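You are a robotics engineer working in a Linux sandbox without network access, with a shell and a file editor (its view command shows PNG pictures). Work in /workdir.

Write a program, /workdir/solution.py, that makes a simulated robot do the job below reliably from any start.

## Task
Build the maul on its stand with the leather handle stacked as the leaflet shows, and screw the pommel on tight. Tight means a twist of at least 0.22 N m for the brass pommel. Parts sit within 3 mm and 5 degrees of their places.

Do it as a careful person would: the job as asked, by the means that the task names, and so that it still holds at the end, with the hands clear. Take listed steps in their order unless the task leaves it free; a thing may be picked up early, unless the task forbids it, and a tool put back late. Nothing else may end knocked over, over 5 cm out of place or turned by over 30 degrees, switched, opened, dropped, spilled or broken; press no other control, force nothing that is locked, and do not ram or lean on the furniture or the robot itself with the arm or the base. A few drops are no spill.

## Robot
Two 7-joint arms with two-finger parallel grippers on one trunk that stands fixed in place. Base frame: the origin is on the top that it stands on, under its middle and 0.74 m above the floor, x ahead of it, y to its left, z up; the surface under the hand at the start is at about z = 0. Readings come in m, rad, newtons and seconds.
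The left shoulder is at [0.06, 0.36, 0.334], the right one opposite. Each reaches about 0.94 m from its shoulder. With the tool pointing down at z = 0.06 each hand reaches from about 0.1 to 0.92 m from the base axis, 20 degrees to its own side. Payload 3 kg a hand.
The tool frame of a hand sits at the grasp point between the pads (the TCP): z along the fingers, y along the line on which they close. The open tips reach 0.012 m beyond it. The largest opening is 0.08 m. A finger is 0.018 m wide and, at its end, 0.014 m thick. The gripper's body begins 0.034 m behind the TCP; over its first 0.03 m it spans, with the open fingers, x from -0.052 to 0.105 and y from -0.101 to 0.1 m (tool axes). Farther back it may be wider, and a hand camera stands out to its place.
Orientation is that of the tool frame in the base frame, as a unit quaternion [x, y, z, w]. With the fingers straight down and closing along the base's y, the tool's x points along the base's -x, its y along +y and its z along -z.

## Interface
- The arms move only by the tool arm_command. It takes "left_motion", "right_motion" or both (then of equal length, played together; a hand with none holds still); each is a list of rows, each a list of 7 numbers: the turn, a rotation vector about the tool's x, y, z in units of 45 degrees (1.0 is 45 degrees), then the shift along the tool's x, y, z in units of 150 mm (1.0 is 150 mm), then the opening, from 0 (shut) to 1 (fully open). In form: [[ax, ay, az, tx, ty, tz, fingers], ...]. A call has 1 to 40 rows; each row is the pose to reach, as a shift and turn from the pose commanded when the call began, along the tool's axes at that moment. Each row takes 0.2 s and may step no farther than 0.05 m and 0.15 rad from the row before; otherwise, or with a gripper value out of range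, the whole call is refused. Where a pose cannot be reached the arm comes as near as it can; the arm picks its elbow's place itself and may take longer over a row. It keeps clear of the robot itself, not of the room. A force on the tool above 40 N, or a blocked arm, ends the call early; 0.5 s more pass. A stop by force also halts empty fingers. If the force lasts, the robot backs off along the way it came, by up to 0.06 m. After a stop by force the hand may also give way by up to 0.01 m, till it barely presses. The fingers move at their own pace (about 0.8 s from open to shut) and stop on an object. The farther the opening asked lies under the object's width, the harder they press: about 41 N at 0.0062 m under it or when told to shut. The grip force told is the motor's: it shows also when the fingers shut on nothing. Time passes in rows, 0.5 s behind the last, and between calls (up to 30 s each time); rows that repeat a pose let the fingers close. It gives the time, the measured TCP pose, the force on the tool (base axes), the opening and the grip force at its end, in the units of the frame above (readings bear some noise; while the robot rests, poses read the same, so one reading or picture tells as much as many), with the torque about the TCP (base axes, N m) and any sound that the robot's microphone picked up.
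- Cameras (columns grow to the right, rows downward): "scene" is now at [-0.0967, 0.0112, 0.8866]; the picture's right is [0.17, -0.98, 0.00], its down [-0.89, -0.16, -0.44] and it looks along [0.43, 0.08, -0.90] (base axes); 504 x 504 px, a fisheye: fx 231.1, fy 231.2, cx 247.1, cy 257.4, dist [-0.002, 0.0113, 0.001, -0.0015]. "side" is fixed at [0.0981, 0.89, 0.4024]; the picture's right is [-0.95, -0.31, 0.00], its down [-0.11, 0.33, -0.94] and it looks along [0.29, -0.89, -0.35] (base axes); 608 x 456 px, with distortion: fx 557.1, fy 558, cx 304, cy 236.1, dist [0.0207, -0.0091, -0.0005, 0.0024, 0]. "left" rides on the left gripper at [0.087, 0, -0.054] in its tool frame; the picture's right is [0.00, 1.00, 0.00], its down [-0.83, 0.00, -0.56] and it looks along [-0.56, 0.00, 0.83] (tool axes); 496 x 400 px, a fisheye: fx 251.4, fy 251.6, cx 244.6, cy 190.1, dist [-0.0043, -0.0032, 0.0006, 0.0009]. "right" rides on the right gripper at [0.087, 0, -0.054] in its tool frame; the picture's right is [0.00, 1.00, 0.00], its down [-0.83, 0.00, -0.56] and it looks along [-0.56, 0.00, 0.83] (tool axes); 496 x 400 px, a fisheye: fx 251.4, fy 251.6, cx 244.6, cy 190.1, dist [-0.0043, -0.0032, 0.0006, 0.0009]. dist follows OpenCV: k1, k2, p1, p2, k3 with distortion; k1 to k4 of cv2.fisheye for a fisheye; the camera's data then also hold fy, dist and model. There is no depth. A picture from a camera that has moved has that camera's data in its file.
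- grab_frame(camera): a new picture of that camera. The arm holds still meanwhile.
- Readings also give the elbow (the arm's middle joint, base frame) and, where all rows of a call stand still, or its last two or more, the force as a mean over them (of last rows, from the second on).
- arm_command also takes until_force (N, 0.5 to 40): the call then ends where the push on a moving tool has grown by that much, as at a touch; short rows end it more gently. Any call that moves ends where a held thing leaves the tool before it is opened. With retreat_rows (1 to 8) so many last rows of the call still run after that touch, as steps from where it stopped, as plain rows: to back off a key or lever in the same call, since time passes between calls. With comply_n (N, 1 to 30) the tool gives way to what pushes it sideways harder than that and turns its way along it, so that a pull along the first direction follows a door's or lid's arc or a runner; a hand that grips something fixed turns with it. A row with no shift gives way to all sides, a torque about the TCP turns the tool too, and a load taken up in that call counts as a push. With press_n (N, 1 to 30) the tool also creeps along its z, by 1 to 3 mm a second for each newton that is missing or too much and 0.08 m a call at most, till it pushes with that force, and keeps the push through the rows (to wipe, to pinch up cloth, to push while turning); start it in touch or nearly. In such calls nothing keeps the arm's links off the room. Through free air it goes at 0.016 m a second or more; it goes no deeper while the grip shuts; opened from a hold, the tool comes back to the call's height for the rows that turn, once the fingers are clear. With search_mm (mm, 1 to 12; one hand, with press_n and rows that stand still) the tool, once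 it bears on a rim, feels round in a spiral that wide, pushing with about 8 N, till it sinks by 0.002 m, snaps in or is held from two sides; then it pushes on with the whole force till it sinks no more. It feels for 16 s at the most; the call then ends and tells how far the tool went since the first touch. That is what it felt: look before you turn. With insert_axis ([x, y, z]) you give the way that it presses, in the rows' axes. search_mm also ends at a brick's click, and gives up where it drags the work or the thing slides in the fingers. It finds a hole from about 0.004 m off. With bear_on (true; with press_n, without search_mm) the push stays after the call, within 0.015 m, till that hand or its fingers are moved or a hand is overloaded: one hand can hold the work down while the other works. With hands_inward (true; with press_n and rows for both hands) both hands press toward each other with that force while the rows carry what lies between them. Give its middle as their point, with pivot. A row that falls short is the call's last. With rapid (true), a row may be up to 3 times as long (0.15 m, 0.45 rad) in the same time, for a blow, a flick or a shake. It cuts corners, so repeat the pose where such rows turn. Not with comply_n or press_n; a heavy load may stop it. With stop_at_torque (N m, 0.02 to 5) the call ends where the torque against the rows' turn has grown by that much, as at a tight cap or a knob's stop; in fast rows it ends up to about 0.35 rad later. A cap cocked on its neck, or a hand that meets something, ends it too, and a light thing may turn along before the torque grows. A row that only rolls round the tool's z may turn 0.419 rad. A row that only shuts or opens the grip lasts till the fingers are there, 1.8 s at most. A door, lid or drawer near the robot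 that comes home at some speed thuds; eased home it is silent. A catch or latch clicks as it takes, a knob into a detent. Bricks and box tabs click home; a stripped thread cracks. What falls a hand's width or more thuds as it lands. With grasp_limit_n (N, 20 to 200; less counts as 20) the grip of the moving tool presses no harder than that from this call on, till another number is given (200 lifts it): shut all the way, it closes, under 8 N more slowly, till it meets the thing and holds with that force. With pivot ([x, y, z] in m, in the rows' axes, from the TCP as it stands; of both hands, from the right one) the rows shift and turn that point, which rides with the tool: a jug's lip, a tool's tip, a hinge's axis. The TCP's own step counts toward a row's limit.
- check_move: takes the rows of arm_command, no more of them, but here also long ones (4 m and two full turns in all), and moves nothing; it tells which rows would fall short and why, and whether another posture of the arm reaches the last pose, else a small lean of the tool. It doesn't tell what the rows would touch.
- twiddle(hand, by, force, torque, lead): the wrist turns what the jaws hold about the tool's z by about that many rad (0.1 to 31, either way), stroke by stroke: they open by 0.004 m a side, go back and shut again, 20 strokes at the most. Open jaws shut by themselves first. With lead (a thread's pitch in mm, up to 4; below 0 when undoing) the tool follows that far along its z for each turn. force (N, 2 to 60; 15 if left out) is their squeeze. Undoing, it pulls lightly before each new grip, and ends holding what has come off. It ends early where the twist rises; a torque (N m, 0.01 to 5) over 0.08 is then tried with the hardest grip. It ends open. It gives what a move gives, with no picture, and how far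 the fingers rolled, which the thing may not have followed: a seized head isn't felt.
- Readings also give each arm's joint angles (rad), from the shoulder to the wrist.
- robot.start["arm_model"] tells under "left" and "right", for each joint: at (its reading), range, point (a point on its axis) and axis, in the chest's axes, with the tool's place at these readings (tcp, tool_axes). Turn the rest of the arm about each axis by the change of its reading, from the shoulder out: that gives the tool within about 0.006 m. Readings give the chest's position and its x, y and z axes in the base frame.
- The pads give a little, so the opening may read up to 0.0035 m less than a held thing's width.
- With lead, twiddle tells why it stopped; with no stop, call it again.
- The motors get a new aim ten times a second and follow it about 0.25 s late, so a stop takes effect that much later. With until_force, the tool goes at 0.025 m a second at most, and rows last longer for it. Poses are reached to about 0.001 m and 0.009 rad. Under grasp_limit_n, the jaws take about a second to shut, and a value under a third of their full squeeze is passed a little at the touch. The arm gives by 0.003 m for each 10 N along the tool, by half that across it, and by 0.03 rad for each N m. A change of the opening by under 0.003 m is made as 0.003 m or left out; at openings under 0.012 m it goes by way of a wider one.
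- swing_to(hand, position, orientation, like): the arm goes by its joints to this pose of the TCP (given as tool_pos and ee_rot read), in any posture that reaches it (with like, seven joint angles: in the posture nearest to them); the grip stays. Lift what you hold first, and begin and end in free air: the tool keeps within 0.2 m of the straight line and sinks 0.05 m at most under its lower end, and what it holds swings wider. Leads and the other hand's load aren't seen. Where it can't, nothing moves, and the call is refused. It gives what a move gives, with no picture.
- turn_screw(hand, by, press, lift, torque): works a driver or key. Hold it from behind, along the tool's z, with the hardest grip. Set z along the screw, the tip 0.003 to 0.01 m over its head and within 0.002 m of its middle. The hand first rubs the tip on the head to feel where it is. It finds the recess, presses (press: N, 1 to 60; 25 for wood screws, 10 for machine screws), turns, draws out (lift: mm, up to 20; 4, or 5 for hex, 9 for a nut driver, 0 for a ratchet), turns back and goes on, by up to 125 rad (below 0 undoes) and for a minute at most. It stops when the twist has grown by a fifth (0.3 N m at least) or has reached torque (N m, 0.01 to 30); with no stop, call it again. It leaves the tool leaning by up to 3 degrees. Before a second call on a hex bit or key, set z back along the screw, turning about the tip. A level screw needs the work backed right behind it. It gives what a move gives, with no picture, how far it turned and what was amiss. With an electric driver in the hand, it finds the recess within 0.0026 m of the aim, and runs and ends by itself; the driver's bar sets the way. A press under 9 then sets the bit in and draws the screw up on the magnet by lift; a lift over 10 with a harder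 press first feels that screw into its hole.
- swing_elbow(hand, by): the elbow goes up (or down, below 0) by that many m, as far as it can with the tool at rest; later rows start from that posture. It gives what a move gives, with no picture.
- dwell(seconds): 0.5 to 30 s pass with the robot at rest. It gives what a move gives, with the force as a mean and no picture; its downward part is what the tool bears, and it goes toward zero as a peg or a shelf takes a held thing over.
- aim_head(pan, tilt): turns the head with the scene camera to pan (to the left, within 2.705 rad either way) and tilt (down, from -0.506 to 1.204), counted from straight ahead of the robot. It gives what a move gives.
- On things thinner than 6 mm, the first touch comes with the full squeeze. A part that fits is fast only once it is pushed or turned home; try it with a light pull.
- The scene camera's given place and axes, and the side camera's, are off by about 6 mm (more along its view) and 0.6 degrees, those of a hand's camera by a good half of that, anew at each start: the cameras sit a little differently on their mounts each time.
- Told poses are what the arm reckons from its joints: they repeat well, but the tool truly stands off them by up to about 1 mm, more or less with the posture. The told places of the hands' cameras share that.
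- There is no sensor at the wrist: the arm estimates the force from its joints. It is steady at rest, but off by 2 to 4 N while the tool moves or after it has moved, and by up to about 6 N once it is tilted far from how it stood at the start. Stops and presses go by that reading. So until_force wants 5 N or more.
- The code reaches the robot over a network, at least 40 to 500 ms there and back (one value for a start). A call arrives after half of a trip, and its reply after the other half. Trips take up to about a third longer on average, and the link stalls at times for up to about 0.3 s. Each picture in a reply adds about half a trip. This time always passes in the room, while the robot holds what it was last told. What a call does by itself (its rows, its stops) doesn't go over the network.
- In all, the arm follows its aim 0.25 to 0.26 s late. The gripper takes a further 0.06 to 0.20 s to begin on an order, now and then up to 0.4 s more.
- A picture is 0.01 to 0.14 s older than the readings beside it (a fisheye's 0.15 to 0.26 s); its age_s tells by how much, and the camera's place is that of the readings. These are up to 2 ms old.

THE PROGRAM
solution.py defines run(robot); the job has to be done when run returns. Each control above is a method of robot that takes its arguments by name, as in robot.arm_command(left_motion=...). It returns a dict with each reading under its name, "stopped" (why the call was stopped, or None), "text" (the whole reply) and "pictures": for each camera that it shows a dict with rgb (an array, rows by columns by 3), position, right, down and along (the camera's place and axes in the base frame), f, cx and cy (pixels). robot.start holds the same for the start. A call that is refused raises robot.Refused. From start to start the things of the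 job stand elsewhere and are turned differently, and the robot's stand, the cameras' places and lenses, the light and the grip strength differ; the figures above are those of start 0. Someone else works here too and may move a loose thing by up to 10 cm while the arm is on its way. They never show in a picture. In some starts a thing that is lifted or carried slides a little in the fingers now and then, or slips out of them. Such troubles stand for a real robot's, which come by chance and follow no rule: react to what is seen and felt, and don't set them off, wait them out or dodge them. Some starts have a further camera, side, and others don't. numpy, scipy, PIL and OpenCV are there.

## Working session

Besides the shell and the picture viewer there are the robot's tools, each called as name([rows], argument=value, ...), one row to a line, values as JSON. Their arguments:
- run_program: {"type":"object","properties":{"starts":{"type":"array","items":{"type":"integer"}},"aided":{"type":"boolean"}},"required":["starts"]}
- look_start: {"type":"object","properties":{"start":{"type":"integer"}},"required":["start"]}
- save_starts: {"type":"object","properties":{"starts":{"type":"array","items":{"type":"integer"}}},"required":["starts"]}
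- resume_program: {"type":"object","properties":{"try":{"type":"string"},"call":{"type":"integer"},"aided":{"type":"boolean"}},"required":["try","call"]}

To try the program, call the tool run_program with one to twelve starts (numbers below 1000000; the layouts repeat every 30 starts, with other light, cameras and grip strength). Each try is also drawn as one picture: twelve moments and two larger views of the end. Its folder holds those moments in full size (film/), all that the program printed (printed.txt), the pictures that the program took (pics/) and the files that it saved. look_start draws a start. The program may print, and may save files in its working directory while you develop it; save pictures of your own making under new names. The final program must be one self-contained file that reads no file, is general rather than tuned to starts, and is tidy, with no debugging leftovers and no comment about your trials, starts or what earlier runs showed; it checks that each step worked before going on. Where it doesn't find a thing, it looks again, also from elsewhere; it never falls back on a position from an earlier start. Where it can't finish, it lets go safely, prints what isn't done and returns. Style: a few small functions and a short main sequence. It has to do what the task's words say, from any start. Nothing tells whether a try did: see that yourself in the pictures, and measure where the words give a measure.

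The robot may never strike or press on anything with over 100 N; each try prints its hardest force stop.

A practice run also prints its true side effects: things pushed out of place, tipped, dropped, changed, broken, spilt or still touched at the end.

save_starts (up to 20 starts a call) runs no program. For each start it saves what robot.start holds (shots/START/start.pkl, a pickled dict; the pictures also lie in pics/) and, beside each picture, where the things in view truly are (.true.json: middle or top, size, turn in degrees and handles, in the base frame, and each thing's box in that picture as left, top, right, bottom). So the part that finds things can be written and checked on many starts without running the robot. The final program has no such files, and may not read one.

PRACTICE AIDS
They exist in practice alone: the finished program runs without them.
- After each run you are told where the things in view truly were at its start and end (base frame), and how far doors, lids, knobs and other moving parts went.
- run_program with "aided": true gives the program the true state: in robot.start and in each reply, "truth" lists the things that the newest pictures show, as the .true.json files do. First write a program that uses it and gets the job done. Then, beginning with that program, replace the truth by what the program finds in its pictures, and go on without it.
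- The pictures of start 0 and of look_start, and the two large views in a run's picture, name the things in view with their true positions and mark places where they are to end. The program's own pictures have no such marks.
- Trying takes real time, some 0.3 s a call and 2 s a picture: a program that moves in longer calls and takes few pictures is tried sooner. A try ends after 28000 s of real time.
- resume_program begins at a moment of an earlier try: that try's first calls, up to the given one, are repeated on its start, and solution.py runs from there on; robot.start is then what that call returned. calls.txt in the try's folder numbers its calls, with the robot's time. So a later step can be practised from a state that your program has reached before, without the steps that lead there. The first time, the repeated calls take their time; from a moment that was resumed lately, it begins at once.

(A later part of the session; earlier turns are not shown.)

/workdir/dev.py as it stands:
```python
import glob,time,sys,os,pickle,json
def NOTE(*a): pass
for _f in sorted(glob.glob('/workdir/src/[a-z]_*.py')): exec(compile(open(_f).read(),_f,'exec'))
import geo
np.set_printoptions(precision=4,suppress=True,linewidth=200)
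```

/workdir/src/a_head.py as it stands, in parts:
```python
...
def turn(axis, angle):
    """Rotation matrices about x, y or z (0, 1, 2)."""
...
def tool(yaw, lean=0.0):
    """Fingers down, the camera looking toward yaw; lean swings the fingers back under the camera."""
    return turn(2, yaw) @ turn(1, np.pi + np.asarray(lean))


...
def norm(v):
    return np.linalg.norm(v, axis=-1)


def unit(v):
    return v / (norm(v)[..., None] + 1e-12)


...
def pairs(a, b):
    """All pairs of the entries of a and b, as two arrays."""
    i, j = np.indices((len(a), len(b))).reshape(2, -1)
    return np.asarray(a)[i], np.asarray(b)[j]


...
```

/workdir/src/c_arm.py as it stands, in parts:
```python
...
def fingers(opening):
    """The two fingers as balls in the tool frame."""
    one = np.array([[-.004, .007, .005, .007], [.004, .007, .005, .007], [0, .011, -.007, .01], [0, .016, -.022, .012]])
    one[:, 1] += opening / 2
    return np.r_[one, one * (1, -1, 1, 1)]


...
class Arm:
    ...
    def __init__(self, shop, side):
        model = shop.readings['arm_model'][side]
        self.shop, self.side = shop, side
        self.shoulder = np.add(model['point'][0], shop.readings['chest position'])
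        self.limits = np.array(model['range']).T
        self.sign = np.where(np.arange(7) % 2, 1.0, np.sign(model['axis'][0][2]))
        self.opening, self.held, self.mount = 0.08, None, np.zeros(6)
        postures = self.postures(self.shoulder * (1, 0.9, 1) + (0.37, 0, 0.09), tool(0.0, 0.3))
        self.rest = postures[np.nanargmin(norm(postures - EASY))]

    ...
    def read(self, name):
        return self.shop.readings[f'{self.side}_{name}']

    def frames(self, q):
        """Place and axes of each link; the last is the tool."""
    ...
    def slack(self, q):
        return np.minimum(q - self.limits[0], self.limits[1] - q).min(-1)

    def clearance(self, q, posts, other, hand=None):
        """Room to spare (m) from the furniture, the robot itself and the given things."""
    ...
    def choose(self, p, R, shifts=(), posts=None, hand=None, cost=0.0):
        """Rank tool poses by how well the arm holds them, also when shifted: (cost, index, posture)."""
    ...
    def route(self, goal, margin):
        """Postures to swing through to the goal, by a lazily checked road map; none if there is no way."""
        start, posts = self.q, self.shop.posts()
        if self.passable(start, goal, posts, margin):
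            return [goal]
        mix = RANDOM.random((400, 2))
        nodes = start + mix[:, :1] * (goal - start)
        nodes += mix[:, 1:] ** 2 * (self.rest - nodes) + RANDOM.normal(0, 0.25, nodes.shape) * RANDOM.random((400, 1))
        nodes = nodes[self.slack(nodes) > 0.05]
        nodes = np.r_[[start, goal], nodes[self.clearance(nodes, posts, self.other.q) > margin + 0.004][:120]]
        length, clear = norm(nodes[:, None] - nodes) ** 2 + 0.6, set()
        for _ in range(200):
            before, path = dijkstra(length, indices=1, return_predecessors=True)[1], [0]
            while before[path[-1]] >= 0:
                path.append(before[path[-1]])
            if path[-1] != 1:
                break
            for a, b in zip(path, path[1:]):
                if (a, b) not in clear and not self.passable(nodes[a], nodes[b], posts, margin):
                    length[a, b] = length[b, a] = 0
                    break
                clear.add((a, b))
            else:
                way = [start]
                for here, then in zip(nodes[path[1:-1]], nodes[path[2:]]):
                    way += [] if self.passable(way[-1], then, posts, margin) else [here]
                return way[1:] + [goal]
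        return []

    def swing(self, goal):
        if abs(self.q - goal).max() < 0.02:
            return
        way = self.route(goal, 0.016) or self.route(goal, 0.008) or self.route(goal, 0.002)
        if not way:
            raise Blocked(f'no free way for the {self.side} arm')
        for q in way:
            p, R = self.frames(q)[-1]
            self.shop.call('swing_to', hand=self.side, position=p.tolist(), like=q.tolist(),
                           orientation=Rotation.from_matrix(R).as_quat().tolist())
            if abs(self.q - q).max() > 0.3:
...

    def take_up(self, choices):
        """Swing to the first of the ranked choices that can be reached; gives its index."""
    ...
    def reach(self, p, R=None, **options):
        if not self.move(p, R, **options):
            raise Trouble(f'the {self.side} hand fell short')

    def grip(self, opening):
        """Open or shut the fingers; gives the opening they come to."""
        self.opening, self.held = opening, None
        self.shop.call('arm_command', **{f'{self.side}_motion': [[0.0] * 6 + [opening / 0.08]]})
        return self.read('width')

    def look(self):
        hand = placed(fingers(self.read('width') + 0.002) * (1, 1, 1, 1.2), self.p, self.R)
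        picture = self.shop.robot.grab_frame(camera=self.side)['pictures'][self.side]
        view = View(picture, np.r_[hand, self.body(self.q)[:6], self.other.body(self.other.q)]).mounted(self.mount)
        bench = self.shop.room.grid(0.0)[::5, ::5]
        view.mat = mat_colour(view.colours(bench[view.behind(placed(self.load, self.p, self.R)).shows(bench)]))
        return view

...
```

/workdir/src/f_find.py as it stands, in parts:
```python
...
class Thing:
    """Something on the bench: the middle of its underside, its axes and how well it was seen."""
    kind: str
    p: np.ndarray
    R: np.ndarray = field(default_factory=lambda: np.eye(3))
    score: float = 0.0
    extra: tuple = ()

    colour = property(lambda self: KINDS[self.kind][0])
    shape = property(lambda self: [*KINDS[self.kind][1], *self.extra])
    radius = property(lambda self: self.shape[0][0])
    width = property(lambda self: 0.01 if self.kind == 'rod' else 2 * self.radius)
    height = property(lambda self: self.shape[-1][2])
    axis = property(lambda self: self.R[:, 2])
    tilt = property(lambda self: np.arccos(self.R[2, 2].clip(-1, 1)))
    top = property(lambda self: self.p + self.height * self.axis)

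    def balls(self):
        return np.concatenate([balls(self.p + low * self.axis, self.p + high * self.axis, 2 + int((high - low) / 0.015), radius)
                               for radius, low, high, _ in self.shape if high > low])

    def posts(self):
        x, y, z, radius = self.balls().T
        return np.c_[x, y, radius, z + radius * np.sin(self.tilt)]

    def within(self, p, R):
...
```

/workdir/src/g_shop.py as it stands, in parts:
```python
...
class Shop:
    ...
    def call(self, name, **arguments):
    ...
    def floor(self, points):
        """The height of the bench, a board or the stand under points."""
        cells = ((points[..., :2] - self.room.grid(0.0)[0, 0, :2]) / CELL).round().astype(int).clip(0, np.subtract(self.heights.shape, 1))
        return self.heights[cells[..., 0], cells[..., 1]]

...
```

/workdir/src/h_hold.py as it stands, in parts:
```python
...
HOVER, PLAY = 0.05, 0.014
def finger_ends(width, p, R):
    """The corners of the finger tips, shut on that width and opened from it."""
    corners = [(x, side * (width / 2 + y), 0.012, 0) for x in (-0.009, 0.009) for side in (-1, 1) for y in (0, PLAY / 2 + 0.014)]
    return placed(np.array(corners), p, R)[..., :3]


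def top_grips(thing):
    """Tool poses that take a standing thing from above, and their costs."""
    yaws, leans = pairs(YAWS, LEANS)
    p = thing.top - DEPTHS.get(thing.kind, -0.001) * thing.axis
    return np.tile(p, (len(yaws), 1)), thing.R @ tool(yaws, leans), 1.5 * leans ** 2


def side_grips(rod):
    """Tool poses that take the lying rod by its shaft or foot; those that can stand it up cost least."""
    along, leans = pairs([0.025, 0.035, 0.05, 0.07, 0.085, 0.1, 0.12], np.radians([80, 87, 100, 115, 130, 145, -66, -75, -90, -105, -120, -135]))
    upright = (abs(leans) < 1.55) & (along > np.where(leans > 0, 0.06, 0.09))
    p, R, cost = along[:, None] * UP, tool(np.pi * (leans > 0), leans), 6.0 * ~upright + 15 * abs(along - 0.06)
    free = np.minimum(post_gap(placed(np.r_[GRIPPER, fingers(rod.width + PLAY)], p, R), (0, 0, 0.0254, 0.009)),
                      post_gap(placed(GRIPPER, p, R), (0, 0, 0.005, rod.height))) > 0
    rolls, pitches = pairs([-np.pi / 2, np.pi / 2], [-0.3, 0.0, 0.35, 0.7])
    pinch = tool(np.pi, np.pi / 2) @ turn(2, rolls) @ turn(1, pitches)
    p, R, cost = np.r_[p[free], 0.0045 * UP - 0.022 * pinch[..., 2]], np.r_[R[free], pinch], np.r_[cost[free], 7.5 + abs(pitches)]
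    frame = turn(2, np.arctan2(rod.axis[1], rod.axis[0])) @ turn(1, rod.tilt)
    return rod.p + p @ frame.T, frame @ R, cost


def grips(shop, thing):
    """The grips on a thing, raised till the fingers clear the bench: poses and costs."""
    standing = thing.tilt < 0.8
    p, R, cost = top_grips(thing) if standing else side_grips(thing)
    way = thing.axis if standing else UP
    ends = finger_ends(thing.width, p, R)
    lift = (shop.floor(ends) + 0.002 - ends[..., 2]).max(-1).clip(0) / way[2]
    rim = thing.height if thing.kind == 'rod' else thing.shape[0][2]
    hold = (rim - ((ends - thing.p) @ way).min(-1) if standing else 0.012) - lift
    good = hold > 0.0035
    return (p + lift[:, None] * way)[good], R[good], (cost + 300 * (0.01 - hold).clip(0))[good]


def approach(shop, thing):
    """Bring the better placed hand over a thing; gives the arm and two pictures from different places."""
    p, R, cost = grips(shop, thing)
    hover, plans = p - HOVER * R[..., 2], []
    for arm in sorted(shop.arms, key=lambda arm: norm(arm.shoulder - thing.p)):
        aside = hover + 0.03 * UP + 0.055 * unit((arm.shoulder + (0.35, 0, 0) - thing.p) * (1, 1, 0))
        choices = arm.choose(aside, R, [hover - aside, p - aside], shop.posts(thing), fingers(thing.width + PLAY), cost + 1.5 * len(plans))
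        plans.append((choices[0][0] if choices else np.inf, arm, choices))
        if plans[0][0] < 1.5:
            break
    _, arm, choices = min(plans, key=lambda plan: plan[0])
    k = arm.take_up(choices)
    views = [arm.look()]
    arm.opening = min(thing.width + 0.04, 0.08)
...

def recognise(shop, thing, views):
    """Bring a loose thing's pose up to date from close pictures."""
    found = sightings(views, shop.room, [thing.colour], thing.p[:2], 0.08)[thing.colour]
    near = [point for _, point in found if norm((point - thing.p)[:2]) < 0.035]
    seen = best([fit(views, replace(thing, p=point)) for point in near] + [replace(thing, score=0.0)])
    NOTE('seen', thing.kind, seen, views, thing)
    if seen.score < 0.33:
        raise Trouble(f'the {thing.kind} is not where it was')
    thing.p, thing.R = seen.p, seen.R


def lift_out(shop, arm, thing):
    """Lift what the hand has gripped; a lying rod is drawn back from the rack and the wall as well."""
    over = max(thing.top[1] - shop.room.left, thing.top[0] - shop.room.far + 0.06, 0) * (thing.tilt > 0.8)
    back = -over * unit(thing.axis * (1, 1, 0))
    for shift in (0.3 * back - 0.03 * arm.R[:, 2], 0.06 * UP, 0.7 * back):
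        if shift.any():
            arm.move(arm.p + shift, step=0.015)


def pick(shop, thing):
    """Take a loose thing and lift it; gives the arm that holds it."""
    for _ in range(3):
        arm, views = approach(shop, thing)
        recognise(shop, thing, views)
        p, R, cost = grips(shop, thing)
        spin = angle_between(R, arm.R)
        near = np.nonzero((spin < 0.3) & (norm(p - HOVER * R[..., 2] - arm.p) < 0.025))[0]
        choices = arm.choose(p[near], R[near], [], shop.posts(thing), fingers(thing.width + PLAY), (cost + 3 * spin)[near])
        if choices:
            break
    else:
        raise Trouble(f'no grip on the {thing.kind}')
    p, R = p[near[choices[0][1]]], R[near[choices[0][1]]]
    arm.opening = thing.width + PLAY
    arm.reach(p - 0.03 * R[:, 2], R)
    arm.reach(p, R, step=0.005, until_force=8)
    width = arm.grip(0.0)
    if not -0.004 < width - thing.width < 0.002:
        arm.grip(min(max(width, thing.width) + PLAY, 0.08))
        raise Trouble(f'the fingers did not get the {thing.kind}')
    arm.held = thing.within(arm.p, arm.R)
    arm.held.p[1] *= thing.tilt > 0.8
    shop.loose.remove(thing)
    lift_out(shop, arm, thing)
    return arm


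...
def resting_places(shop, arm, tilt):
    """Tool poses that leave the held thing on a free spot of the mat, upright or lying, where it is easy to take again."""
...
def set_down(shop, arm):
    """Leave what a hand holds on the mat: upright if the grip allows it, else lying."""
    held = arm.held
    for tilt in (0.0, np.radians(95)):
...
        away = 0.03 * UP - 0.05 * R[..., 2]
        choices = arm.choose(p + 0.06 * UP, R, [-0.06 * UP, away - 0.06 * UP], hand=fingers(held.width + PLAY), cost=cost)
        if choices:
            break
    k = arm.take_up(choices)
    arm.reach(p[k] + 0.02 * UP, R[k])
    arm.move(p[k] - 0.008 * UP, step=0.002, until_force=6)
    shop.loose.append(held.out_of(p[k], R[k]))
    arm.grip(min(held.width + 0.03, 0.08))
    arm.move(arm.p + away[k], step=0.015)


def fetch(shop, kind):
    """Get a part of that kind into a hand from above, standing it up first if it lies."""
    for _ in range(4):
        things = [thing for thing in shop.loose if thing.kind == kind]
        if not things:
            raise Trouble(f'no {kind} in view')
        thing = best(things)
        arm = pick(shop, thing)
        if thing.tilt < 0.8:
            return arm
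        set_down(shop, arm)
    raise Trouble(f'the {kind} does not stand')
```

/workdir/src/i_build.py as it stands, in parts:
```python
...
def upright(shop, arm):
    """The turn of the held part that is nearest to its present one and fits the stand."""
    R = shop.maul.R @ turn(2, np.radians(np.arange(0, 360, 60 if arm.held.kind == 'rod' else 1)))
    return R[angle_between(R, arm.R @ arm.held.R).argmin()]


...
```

```bash
cd /workdir && python3 - <<'E'
s=open('src/c_arm.py').read()
s=s.replace("self.opening, self.held, self.mount = 0.08, None, np.zeros(6)","self.opening, self.held, self.mount, self.trail = 0.08, None, np.zeros(6), []")
s=s.replace("""        mix = RANDOM.random((400, 2))
        nodes = start + mix[:, :1] * (goal - start)
        nodes += mix[:, 1:] ** 2 * (self.rest - nodes) + RANDOM.normal(0, 0.25, nodes.shape) * RANDOM.random((400, 1))
        nodes = nodes[self.slack(nodes) > 0.05]
        nodes = np.r_[[start, goal], nodes[self.clearance(nodes, posts, self.other.q) > margin + 0.004][:120]]
""","""        nodes = start + RANDOM.beta(0.7, 0.7, (700, 1)) * (goal - start)
        nodes += RANDOM.random((700, 1)) ** 3 * (self.rest - nodes) + RANDOM.normal(0, 0.45, nodes.shape) * RANDOM.random((700, 1))
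        nodes = np.r_[[self.rest, *self.trail[-8:]], nodes[self.slack(nodes) > 0.05]]
        nodes = np.r_[[start, goal], nodes[self.clearance(nodes, posts, self.other.q) > margin][:220]]
""").replace("for _ in range(200):\n            before","for _ in range(300):\n            before")
s=s.replace("""            p, R = self.frames(q)[-1]
            self.shop.call('swing_to'""","""            p, R = self.frames(q)[-1]
            self.trail.append(q)
            self.shop.call('swing_to'""")
open('src/c_arm.py','w').write(s)

s=open('src/f_find.py').read()
s=s.replace("    extra: tuple = ()\n","    extra: tuple = ()\n    by_foot: bool = False\n")
s=s.replace("width = property(lambda self: 0.01 if self.kind == 'rod' else 2 * self.radius)","width = property(lambda self: 0.048 if self.by_foot else 0.01 if self.kind == 'rod' else 2 * self.radius)")
s=s.replace("    top = property(lambda self: self.p + self.height * self.axis)\n","    top = property(lambda self: self.p + self.height * self.axis)\n    lies = property(lambda self: self.tilt > 0.8)\n")
open('src/f_find.py','w').write(s)

s=open('src/h_hold.py').read()
a=s.index("def side_grips("); b=s.index("def recognise(")
s=s[:a]+'''def side_grips(rod):
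    """Tool poses that take the lying rod by its foot, or by its shaft so that it can be stood up; and their costs."""
    if rod.by_foot:
        along, leans = pairs([0.0045], np.radians([90, 105, 120, 135, 150, -75, -90, -105, -120, -135]))
    else:
        along, leans = np.array([(s, np.radians(lean)) for s in (0.07, 0.085, 0.1, 0.12) for lean in (80, 87, -66, -75) if lean > 0 or s > 0.09]).T
    frame = turn(2, np.arctan2(rod.axis[1], rod.axis[0])) @ turn(1, rod.tilt)
    return rod.p + along[:, None] * rod.axis, frame @ tool(np.pi * (leans > 0), leans), 15 * along


def grips(shop, thing):
    """The grips on a thing, raised till the fingers clear the bench: poses and costs."""
    p, R, cost = side_grips(thing) if thing.lies else top_grips(thing)
    way = UP if thing.lies else thing.axis
    ends = finger_ends(thing.width, p, R)
    lift = (shop.floor(ends) + 0.002 - ends[..., 2]).max(-1).clip(0) / way[2]
    rim = thing.height if thing.kind == 'rod' else thing.shape[0][2]
    hold = (0.011 if thing.lies else rim - ((ends - thing.p) @ way).min(-1)) - lift
    good = hold > 0.0035
    return (p + lift[:, None] * way)[good], R[good], (cost + 300 * (0.01 - hold).clip(0))[good]


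def plan_pick(shop, thing):
    """The better placed arm, its ranked postures for a first look at a thing, and the poses over each grip."""
    p, R, cost = grips(shop, thing)
    hover, plans = p - HOVER * R[..., 2], []
    for arm in sorted(shop.arms, key=lambda arm: norm(arm.shoulder - thing.p)):
        aside = hover + 0.03 * UP + 0.055 * unit((arm.shoulder + (0.35, 0, 0) - thing.p) * (1, 1, 0))
        choices = arm.choose(aside, R, [hover - aside, p - aside], shop.posts(thing), fingers(thing.width + PLAY), cost + 1.5 * len(plans))
        plans.append((choices[0][0] if choices else np.inf, arm, choices))
        if plans[0][0] < 1.5:
            break
    return *min(plans, key=lambda plan: plan[0])[1:], hover, R


def approach(shop, thing):
    """Bring a hand over a thing; gives the arm and two pictures from different places."""
    thing.by_foot = False
    arm, choices, hover, R = plan_pick(shop, thing)
    if thing.lies and not choices:
        thing.by_foot = True
        arm, choices, hover, R = plan_pick(shop, thing)
    k = arm.take_up(choices)
    views = [arm.look()]
    arm.opening = min(thing.width + 0.04, 0.08)
    arm.reach(hover[k], R[k])
    return arm, [arm.look()] + views


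'''+s[b:]
s=s.replace("* (thing.tilt > 0.8)","* thing.lies").replace("arm.held.p[1] *= thing.tilt > 0.8","arm.held.p[1] = 0").replace("if thing.tilt < 0.8:\n            return arm","if not thing.lies:\n            return arm")
s=s.replace("if not -0.004 < width - thing.width < 0.002:","if not -0.0055 < width - thing.width < 0.003:")
s=s.replace("""    for tilt in (0.0, np.radians(95)):
        p, R, cost = resting_places(shop, arm, tilt)
        away = 0.03 * UP - 0.05 * R[..., 2]
        choices = arm.choose(p + 0.06 * UP, R, [-0.06 * UP, away - 0.06 * UP], hand=fingers(held.width + PLAY), cost=cost)
        if choices:
            break
    k = arm.take_up(choices)
""","""    p, R, cost = resting_places(shop, arm, np.radians(95) * held.by_foot)
    away = 0.03 * UP - 0.05 * R[..., 2]
    k = arm.take_up(arm.choose(p + 0.06 * UP, R, [-0.06 * UP, away - 0.06 * UP], hand=fingers(held.width + PLAY), cost=cost))
""").replace("upright if the grip allows it, else lying.","lying if it is held by the foot, else upright.")
open('src/h_hold.py','w').write(s)
E
timeout 570 python3 dry.py 2>&1 | cut -c1-250
```

```text
0 rodL29 tanL14 swings 59 6s
16    !jump 2.2 [0.32 0.62 0.29]
FAIL rod: the fingers did not get the rod pk tanL67 natL29 tanL14 swings 55 6s
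3 rodL80 rodL0 blaL14 turR0 swings 55 7s
10 rodL87 rodL0 blaL67 tanL14 swings 59 6s
14 rodL14 tanL29 pomR54 swings 49 5s
17    !jump 2.3 [0.28 0.58 0.29]
FAIL rod: the fingers did not get the rod pk turR29 tanL14 pomL14 swings 61 6s
19 no free way for the left arm
rodL29 natR54 redL14 swings 62 15s
21 rodL15 natL68 blaR67 swings 52 5s
23 rodL86 rodL15 blaR55 tanL29 tanR54 swings 60 6s
24 FAIL rod: the fingers did not get the rod pk blaR67 swings 56 5s
25 rodL30 tanL29 swings 54 5s
26 rodL86 rodL14 heaL54 blaL14 swings 52 5s
5    !jump 2.7 [0.21 0.47 0.05]
   !no IK [0.2141 0.4734 0.1123]
rodL29 swings 55 6s
6 rodL74 rodL14 natL67 blaL14 swings 59 9s
8 FAIL rod: the left arm cannot get there approach blaL29 blaR42 swings 54 5s
```

```bash
cd /workdir; ls; wc -l src/*
```

```text
__pycache__
aid.py
base.py
cal.py
data.py
dev.py
dry.py
dry2.py
geo.py
kin.py
mont.py
mounts.pkl
pics
rec.py
runs
shots
solution.py
src
start0
t.py
t2.py
t3.py
v
   65 src/a_head.py
   56 src/b_view.py
  273 src/c_arm.py
   34 src/d_room.py
  103 src/e_fit.py
  162 src/f_find.py
  132 src/g_shop.py
  164 src/h_hold.py
  119 src/i_build.py
   43 src/z_main.py
 1151 total
```

```bash
cd /workdir; cat src/a_head.py src/b_view.py src/c_arm.py
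```

```text
"""Build the maul on its stand as the leaflet shows, and screw the pommel on tight."""
from copy import copy
from dataclasses import dataclass, field, replace
from itertools import permutations

import cv2
import numpy as np
from scipy.sparse.csgraph import dijkstra
from scipy.spatial.transform import Rotation

UP = np.array([0.0, 0.0, 1.0])
RANDOM = np.random.default_rng(0)


class Trouble(Exception):
    """A step did not work out."""


class Blocked(Trouble):
    """An arm cannot go this way."""


def turn(axis, angle):
    """Rotation matrices about x, y or z (0, 1, 2)."""
    c, s = np.cos(angle), np.sin(angle)
    i, j = (axis + 1) % 3, (axis + 2) % 3
    R = np.zeros(np.shape(angle) + (3, 3))
    R[..., axis, axis], R[..., i, i], R[..., j, j], R[..., j, i], R[..., i, j] = 1, c, c, s, -s
    return R


def tool(yaw, lean=0.0):
    """Fingers down, the camera looking toward yaw; lean swings the fingers back under the camera."""
    return turn(2, yaw) @ turn(1, np.pi + np.asarray(lean))


def wrap(angle, period=2 * np.pi):
    return (angle + period / 2) % period - period / 2


def norm(v):
    return np.linalg.norm(v, axis=-1)


def unit(v):
    return v / (norm(v)[..., None] + 1e-12)


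def apply(R, v):
    return np.einsum('...ij,...j->...i', R, v)


def angle_between(A, B):
    return np.arccos((((A * B).sum((-1, -2)) - 1) / 2).clip(-1, 1))


def pairs(a, b):
    """All pairs of the entries of a and b, as two arrays."""
    i, j = np.indices((len(a), len(b))).reshape(2, -1)
    return np.asarray(a)[i], np.asarray(b)[j]


def balls(a, b, count, radius):
    """A row of balls (x, y, z, radius) from a to b."""
    return np.c_[np.linspace(a, b, count), np.full(count, radius)]


# ---------------------------------------------------------------- pictures

class View:
    """A fisheye picture, with the balls (x, y, z, radius) that hide parts of the scene in it."""

    def __init__(self, picture, screens=np.zeros((0, 4))):
        self.picture, self.screens, self.p, self.mat = picture, screens, np.array(picture['position']), None
        self.R = Rotation.from_matrix(np.array([picture['right'], picture['down'], picture['along']]).T).as_matrix()
        self.fine = cv2.GaussianBlur(cv2.resize(picture['rgb'].astype(np.float32), None, fx=3, fy=3, interpolation=cv2.INTER_CUBIC), None, 1.8)

    def mounted(self, mount):
        """The same picture, its camera shifted and turned in the camera's own axes."""
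        view = copy(self)
        view.p, view.R = self.p + self.R @ mount[:3], self.R @ Rotation.from_rotvec(mount[3:]).as_matrix()
        return view

    def behind(self, screens):
        view = copy(self)
        view.screens = np.r_[self.screens, screens]
        return view

    def project(self, points):
        c, d = self.picture, (points - self.p) @ self.R
        radius = np.hypot(d[..., 0], d[..., 1]) + 1e-12
        angle = np.arctan2(radius, d[..., 2])
        scale = angle * np.polyval([*c['dist'][::-1], 1], angle.clip(0, 1.4) ** 2) / radius
        return d[..., :2] * scale[..., None] * (c['f'], c['fy']) + (c['cx'], c['cy'])

    def shows(self, points):
        """Whether points fall in the picture, clear of its dark corners, of the gripper's body and of the screens."""
        (u, v), (height, width, _) = np.moveaxis(self.project(points), -1, 0), self.picture['rgb'].shape
        seen = np.hypot(u - self.picture['cx'], v - self.picture['cy']) < 0.97 * self.picture['f']
        seen &= (abs(u - width / 2) < width / 2 - 3) & (v > 3) & (v < 0.85 * height)
        rays, ranges = unit(points - self.p), norm(points - self.p)
        for *centre, radius in self.screens:
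            depth = rays @ (centre - self.p)
            seen &= (depth > ranges) | (norm(centre - self.p) ** 2 - depth ** 2 > radius ** 2)
        return seen

    def sample(self, pixels):
        """Colours at pixels."""
        flat = (3 * pixels + 1).astype(np.float32).reshape(-1, 2)
        grid = np.zeros((len(flat) // 512 + 1, 512, 2), np.float32)
        grid.reshape(-1, 2)[:len(flat)] = flat
        found = cv2.remap(self.fine, grid, None, cv2.INTER_LINEAR, borderMode=cv2.BORDER_REPLICATE)
        return found.reshape(-1, 3)[:len(flat)].reshape(*pixels.shape[:-1], 3)

    def colours(self, points):
        return self.sample(self.project(points))


def plane(xs, ys, z):
    """A level grid of points, x along its rows."""
    return np.stack([*np.meshgrid(xs, ys, indexing='ij'), np.full((len(xs), len(ys)), z)], -1)


# ---------------------------------------------------------------- arms

UPPER, FORE, ELBOW, WRIST, HAND = 0.316, 0.384, 0.0825, 0.088, 0.207
LINKS = [(0, balls((0, -.07, 0), (0, .07, 0), 3, .062)),
         (1, balls((0, 0, .08), (0, 0, .24), 3, .065)),
         (3, np.r_[balls((0, -.055, 0), (0, .055, 0), 2, .06), balls((-ELBOW, 0, .07), (-ELBOW, 0, .17), 3, .06)]),
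         (4, np.r_[balls((0, .07, -.15), (0, .075, 0), 4, .045), balls((0, 0, 0), (0, .03, 0), 2, .055)])]
GRIPPER = np.r_[balls((0, 0, -.24), (0, 0, -.125), 4, .05),
                balls((0, -.075, -.075), (0, .075, -.075), 5, .033),
                balls((0, -.085, -.052), (0, .085, -.052), 9, .02),
                [[.087, 0, -.056, .02], [.055, 0, -.07, .012], [-.04, 0, -.049, .016]]]
TRUNK = [(x, y, radius, top) for y in (-.36, .36) for x, radius, top in
         ((.06, .078, .04), (.06, .066, .11), (.06, .06, .34), (-.02, .095, .11))] + [(-.04, 0, .05, 1.0)]
# The rack's posts, its upper shelves and its contents, as boxes from the bench's far left corner.
RACK = np.array([[(-.48, .018, -1), (-.435, 1, 2)], [(-.07, .018, -1), (0, 1, 2)], [(-.48, .018, .21), (0, 1, 2)], [(-.48, .1, -1), (0, 1, 2)]])
CAMERA, SIGHT = np.array([0.087, 0, -0.054]), np.array([-0.42, 0, 0.907])
YAWS = np.radians(np.arange(-180, 180, 15))
EASY = np.array([0.0, -0.1, 0.0, 2.1, 0.0, 1.1, 0.0])


def fingers(opening):
    """The two fingers as balls in the tool frame."""
    one = np.array([[-.004, .007, .005, .007], [.004, .007, .005, .007], [0, .011, -.007, .01], [0, .016, -.022, .012]])
    one[:, 1] += opening / 2
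    return np.r_[one, one * (1, -1, 1, 1)]


def placed(shape, p, R):
    """Balls given in the frame (p, R), in the base frame."""
    centres = p[..., None, :] + shape[:, :3] @ np.swapaxes(R, -1, -2)
    return np.concatenate([centres, np.broadcast_to(shape[:, 3:], centres.shape[:-1] + (1,))], -1)


def post_gap(body, posts):
    """Least distance from balls to upright cylinders (x, y, radius, top)."""
    posts = np.reshape(posts, (-1, 4))
    side = norm(body[..., None, :2] - posts[:, :2]) - posts[:, 2]
    over = body[..., None, 2] - posts[:, 3]
    gap = np.hypot(side.clip(0), over.clip(0)) + np.maximum(side, over).clip(None, 0) - body[..., None, 3]
    return gap.min((-1, -2), initial=1.0)


def ball_gap(a, b):
    return (norm(a[..., :, None, :3] - b[..., None, :, :3]) - a[..., :, None, 3] - b[..., None, :, 3]).min((-1, -2))


@dataclass
class Room:
    """The bench's edges (walls behind and to the right, a rack to the left) and the leaflet's foot."""
    far: float
    right: float
    left: float
    leaflet: np.ndarray
    leaflet_yaw: float

    def gap(self, body):
        x, y, z, r = np.moveaxis(body, -1, 0)
        deep, wide, _ = np.moveaxis((body[..., :3] - self.leaflet) @ turn(2, self.leaflet_yaw), -1, 0)
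        sheet = np.maximum(0.43 * z - 0.9 * deep, z - 0.285)
        sheet = np.hypot(sheet.clip(0), (abs(wide) - 0.215).clip(0))
        corner = body[..., :3] - (self.far, self.left, 0)
        rack = [norm(np.maximum(low - corner, corner - high).clip(0)) for low, high in RACK]
        return (np.minimum.reduce([self.far - x, y - self.right, sheet, *rack]) - r).min(-1)

    def holds(self, points, margin=0.015):
        """Whether points lie over the open bench."""
        spots = points[..., None, [0, 1, 2, 2]] * (1, 1, 0, 0)
        edge = np.minimum(points[..., 0] + 0.04, self.left - points[..., 1])
        return np.minimum.reduce([self.gap(spots), post_gap(spots, TRUNK), edge]) > margin

    def hides(self, eye, points):
        """Whether the leaflet stands between an eye and the points."""
        eye, points = [(v - self.leaflet) @ turn(2, self.leaflet_yaw) for v in (eye, points)]
        near, far = eye @ (-0.9, 0, 0.43), points @ (-0.9, 0, 0.43)
        crossing = eye + (points - eye) * (near / (near - far))[..., None]
        return (near * far < 0) & (abs(crossing[..., 1]) < 0.215) & (crossing[..., 2] < 0.285)

    def grid(self, z, middle=(0, 0), reach=1.0):
        """Points over the bench at a height, within reach of a middle."""
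        low, high = np.maximum(np.subtract(middle, reach), (-0.04, self.right)), np.minimum(np.add(middle, reach), (self.far, self.left))
        return plane(np.arange(low[0], high[0], CELL), np.arange(low[1], high[1], CELL), z)


class Arm:
    """One arm: its readings, its kinematics and its moves."""

    def __init__(self, shop, side):
        model = shop.readings['arm_model'][side]
        self.shop, self.side = shop, side
        self.shoulder = np.add(model['point'][0], shop.readings['chest position'])
        self.limits = np.array(model['range']).T
        self.sign = np.where(np.arange(7) % 2, 1.0, np.sign(model['axis'][0][2]))
        self.opening, self.held, self.mount, self.trail = 0.08, None, np.zeros(6), []
        postures = self.postures(self.shoulder * (1, 0.9, 1) + (0.37, 0, 0.09), tool(0.0, 0.3))
        self.rest = postures[np.nanargmin(norm(postures - EASY))]

    p = property(lambda self: np.array(self.read('tool_pos')))
    R = property(lambda self: Rotation.from_quat(self.read('ee_rot')).as_matrix())
    q = property(lambda self: np.array(self.read('joint angles')))
    load = property(lambda self: self.held.balls() if self.held else np.zeros((0, 4)))
    other = property(lambda self: self.shop.left if self.side == 'right' else self.shop.right)

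    def read(self, name):
        return self.shop.readings[f'{self.side}_{name}']

    def frames(self, q):
        """Place and axes of each link; the last is the tool."""
        steps = [(0, 0, 0), (0, 0, 0), (0, 0, UPPER), (ELBOW, 0, 0), (-ELBOW, 0, FORE), (0, 0, 0), (-WRIST, 0, HAND)]
        p, R, out = self.shoulder, np.eye(3), []
        for k, step in enumerate(steps):
            p, R = p + R @ np.array(step, float), R @ turn(1 if k % 2 else 2, q[..., k] * self.sign[k])
            out.append((np.broadcast_to(p, R.shape[:-1]), R))
        return out

    def body(self, q, hand=None):
        frames = self.frames(q)
        hand = np.r_[fingers(self.read('width')), self.load] if hand is None else hand
        shapes = LINKS + [(6, np.r_[GRIPPER, hand])]
        return np.concatenate([placed(shape, *frames[k]) for k, shape in shapes], -2)

    def postures(self, p, R):
        """Joint angles for each tool pose, over a sweep of the last joint; NaN where there are none."""
        u7 = np.linspace(*self.limits[:, 6], 48) * self.sign[6]
        R6 = R[..., None, :, :] @ turn(2, -u7)
        v = apply(np.swapaxes(R6, -1, -2), (p - self.shoulder)[..., None, :]) - (-WRIST, 0, HAND)
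        a, b = np.hypot(UPPER, ELBOW), np.hypot(FORE, ELBOW)
        with np.errstate(invalid='ignore'):
            u4 = np.arccos((norm(v) ** 2 - a * a - b * b) / (2 * a * b)) + np.arcsin(ELBOW / a) + np.arcsin(ELBOW / b)
            v4 = turn(1, -u4) @ np.array([ELBOW, 0, UPPER]) + (-ELBOW, 0, FORE)
            bend = np.arccos(v4[..., 2] / np.hypot(v[..., 0], v[..., 2]))
        out = []
        for wrist in (1, -1):
            u6 = wrap(wrist * bend - np.arctan2(v[..., 0], v[..., 2]) - 1.3) + 1.3
            w = apply(turn(1, u6), v)
            u5 = wrap(np.arctan2(0, v4[..., 0]) - np.arctan2(w[..., 1], w[..., 0]))
            M = R6 @ turn(1, -u6) @ turn(2, -u5) @ turn(1, -u4)
            for s in (1, -1):
                u1, u3 = np.arctan2(s * M[..., 1, 2], s * M[..., 0, 2]), np.arctan2(s * M[..., 2, 1], -s * M[..., 2, 0])
                u2 = s * np.arccos(M[..., 2, 2].clip(-1, 1))
                out.append(np.stack([u1, u2, u3, u4, u5, u6, u7 + 0 * u1], -1) * self.sign)
        q = np.concatenate(out, -2)
        q[~((self.slack(q) > 0.04) & (abs(q[..., 4]) < 2.2) & (q[..., 3] > 0.55))] = np.nan
        return q

    def slack(self, q):
        return np.minimum(q - self.limits[0], self.limits[1] - q).min(-1)

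    def clearance(self, q, posts, other, hand=None):
        """Room to spare (m) from the furniture, the robot itself and the given things."""
        body = self.body(q, hand)
        return np.minimum.reduce([
            self.shop.room.gap(body[..., 3:, :]) - 0.012,
            (body[..., 2] - body[..., 3]).min(-1),
            post_gap(body[..., 6:, :], TRUNK) - 0.01,
            ball_gap(body[..., :6, :], body[..., 11:, :]) - 0.015,
            ball_gap(body[..., 3:, :], self.other.body(other)) - 0.02,
            post_gap(body[..., 6:, :], posts) - 0.004])

    def choose(self, p, R, shifts=(), posts=None, hand=None, cost=0.0):
        """Rank tool poses by how well the arm holds them, also when shifted: (cost, index, posture)."""
        posts = self.shop.posts() if posts is None else posts
        q = np.array([self.postures(p + shift, R) for shift in [0.0, *shifts]])
        index, sweep = np.nonzero(~np.isnan(q).any((0, -1)))
        q = q[:, index, sweep]
        cost = (np.broadcast_to(cost, len(R))[index] + (q[0] - EASY) ** 2 @ (.1, .1, .25, .05, .25, .1, .06)
                + 6 * (0.3 - self.slack(q).min(0)).clip(0) + 0.1 * abs(q[0] - self.q).max(-1)
                + 10 * (abs(q - q[0]).max((0, -1)) - 0.5).clip(0) + self.shop.unrest * RANDOM.random(len(R))[index])
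        ranked, order = [], np.argsort(cost)
        for batch in np.array_split(order, len(order) // 150 + 1):
            if len(batch) == 0 or len(ranked) > 20 and cost[batch[0]] > sorted(c for c, _, _ in ranked)[10]:
                break
            spare = self.clearance(q[:, batch], posts, self.other.rest, hand).min(0)
            ranked += [(cost[k] + 60 * max(0.02 - s, 0), index[k], q[0, k]) for k, s in zip(batch, spare) if s > 0]
        return sorted(ranked, key=lambda choice: choice[0])

    def passable(self, a, b, posts, margin):
        """Whether the straight swing between two postures is clear and stays near the tool's line."""
        path = np.linspace(a, b, int(abs(a - b).max() / 0.03) + 3)
        tcp = self.frames(path)[-1][0]
        if norm(tcp - np.linspace(tcp[0], tcp[-1], len(tcp))).max() > 0.15:
            return False
        spare = self.clearance(path, posts, self.other.q)
        wanted = [min(spare[end], 0.004) - 0.002 + 10 * margin * norm(tcp - tcp[end]) for end in (0, -1)]
        return (spare >= np.min(wanted, 0).clip(None, margin)).all() and tcp[:, 2].min() > min(tcp[0, 2], tcp[-1, 2]) - 0.03

    def route(self, goal, margin):
        """Postures to swing through to the goal, by a lazily checked road map; none if there is no way."""
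        start, posts = self.q, self.shop.posts()
        if self.passable(start, goal, posts, margin):
            return [goal]
        nodes = start + RANDOM.beta(0.7, 0.7, (700, 1)) * (goal - start)
        nodes += RANDOM.random((700, 1)) ** 3 * (self.rest - nodes) + RANDOM.normal(0, 0.45, nodes.shape) * RANDOM.random((700, 1))
        nodes = np.r_[[self.rest, *self.trail[-8:]], nodes[self.slack(nodes) > 0.05]]
        nodes = np.r_[[start, goal], nodes[self.clearance(nodes, posts, self.other.q) > margin][:220]]
        length, clear = norm(nodes[:, None] - nodes) ** 2 + 0.6, set()
        for _ in range(300):
            before, path = dijkstra(length, indices=1, return_predecessors=True)[1], [0]
            while before[path[-1]] >= 0:
                path.append(before[path[-1]])
            if path[-1] != 1:
                break
            for a, b in zip(path, path[1:]):
                if (a, b) not in clear and not self.passable(nodes[a], nodes[b], posts, margin):
                    length[a, b] = length[b, a] = 0
                    break
                clear.add((a, b))
            else:
                way = [start]
                for here, then in zip(nodes[path[1:-1]], nodes[path[2:]]):
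                    way += [] if self.passable(way[-1], then, posts, margin) else [here]
                return way[1:] + [goal]
        return []

    def swing(self, goal):
        if abs(self.q - goal).max() < 0.02:
            return
        way = self.route(goal, 0.016) or self.route(goal, 0.008) or self.route(goal, 0.002)
        if not way:
            raise Blocked(f'no free way for the {self.side} arm')
        for q in way:
            p, R = self.frames(q)[-1]
            self.trail.append(q)
            self.shop.call('swing_to', hand=self.side, position=p.tolist(), like=q.tolist(),
                           orientation=Rotation.from_matrix(R).as_quat().tolist())
            if abs(self.q - q).max() > 0.3:
                raise Blocked(f'the {self.side} arm stopped on its way')

    def take_up(self, choices):
        """Swing to the first of the ranked choices that can be reached; gives its index."""
        self.other.swing(self.other.rest)
        for _, index, q in choices[:1] + choices[3:30:9]:
            try:
                self.swing(q)
                return index
            except Blocked as trouble:
                print(trouble)
        raise Trouble(f'the {self.side} arm cannot get there')

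    def move(self, p, R=None, step=0.025, **options):
        """Straight to a pose nearby; tells whether the tool got there."""
        R = self.R if R is None else R
        shift, spin = self.R.T @ (p - self.p), Rotation.from_matrix(self.R.T @ R).as_rotvec()
        count = int(np.clip(np.ceil(max(norm(shift) / step, norm(spin) / 0.12)), 1, 39))
        parts = [*np.arange(1, count + 1) / count, 1.0]
        rows = [np.r_[k * spin / (np.pi / 4), k * shift / 0.15, self.opening / 0.08].tolist() for k in parts]
        self.shop.call('arm_command', **{f'{self.side}_motion': rows}, **options)
        return norm(self.p - p) < 0.003 and angle_between(self.R, R) < 0.05

    def reach(self, p, R=None, **options):
        if not self.move(p, R, **options):
            raise Trouble(f'the {self.side} hand fell short')

    def grip(self, opening):
        """Open or shut the fingers; gives the opening they come to."""
        self.opening, self.held = opening, None
        self.shop.call('arm_command', **{f'{self.side}_motion': [[0.0] * 6 + [opening / 0.08]]})
        return self.read('width')

    def look(self):
        hand = placed(fingers(self.read('width') + 0.002) * (1, 1, 1, 1.2), self.p, self.R)
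        picture = self.shop.robot.grab_frame(camera=self.side)['pictures'][self.side]
        view = View(picture, np.r_[hand, self.body(self.q)[:6], self.other.body(self.other.q)]).mounted(self.mount)
        bench = self.shop.room.grid(0.0)[::5, ::5]
        view.mat = mat_colour(view.colours(bench[view.behind(placed(self.load, self.p, self.R)).shows(bench)]))
        return view

    def look_at(self, point, distance, yaws=YAWS, leans=(0.25, 0.45, 0.65), cost=0.0):
        """Bring the camera to that distance from a point, and take a picture."""
        R = tool(*pairs(yaws, leans))
        self.take_up(self.choose(point - R @ (CAMERA + distance * SIGHT), R, cost=cost))
        return self.look()
```

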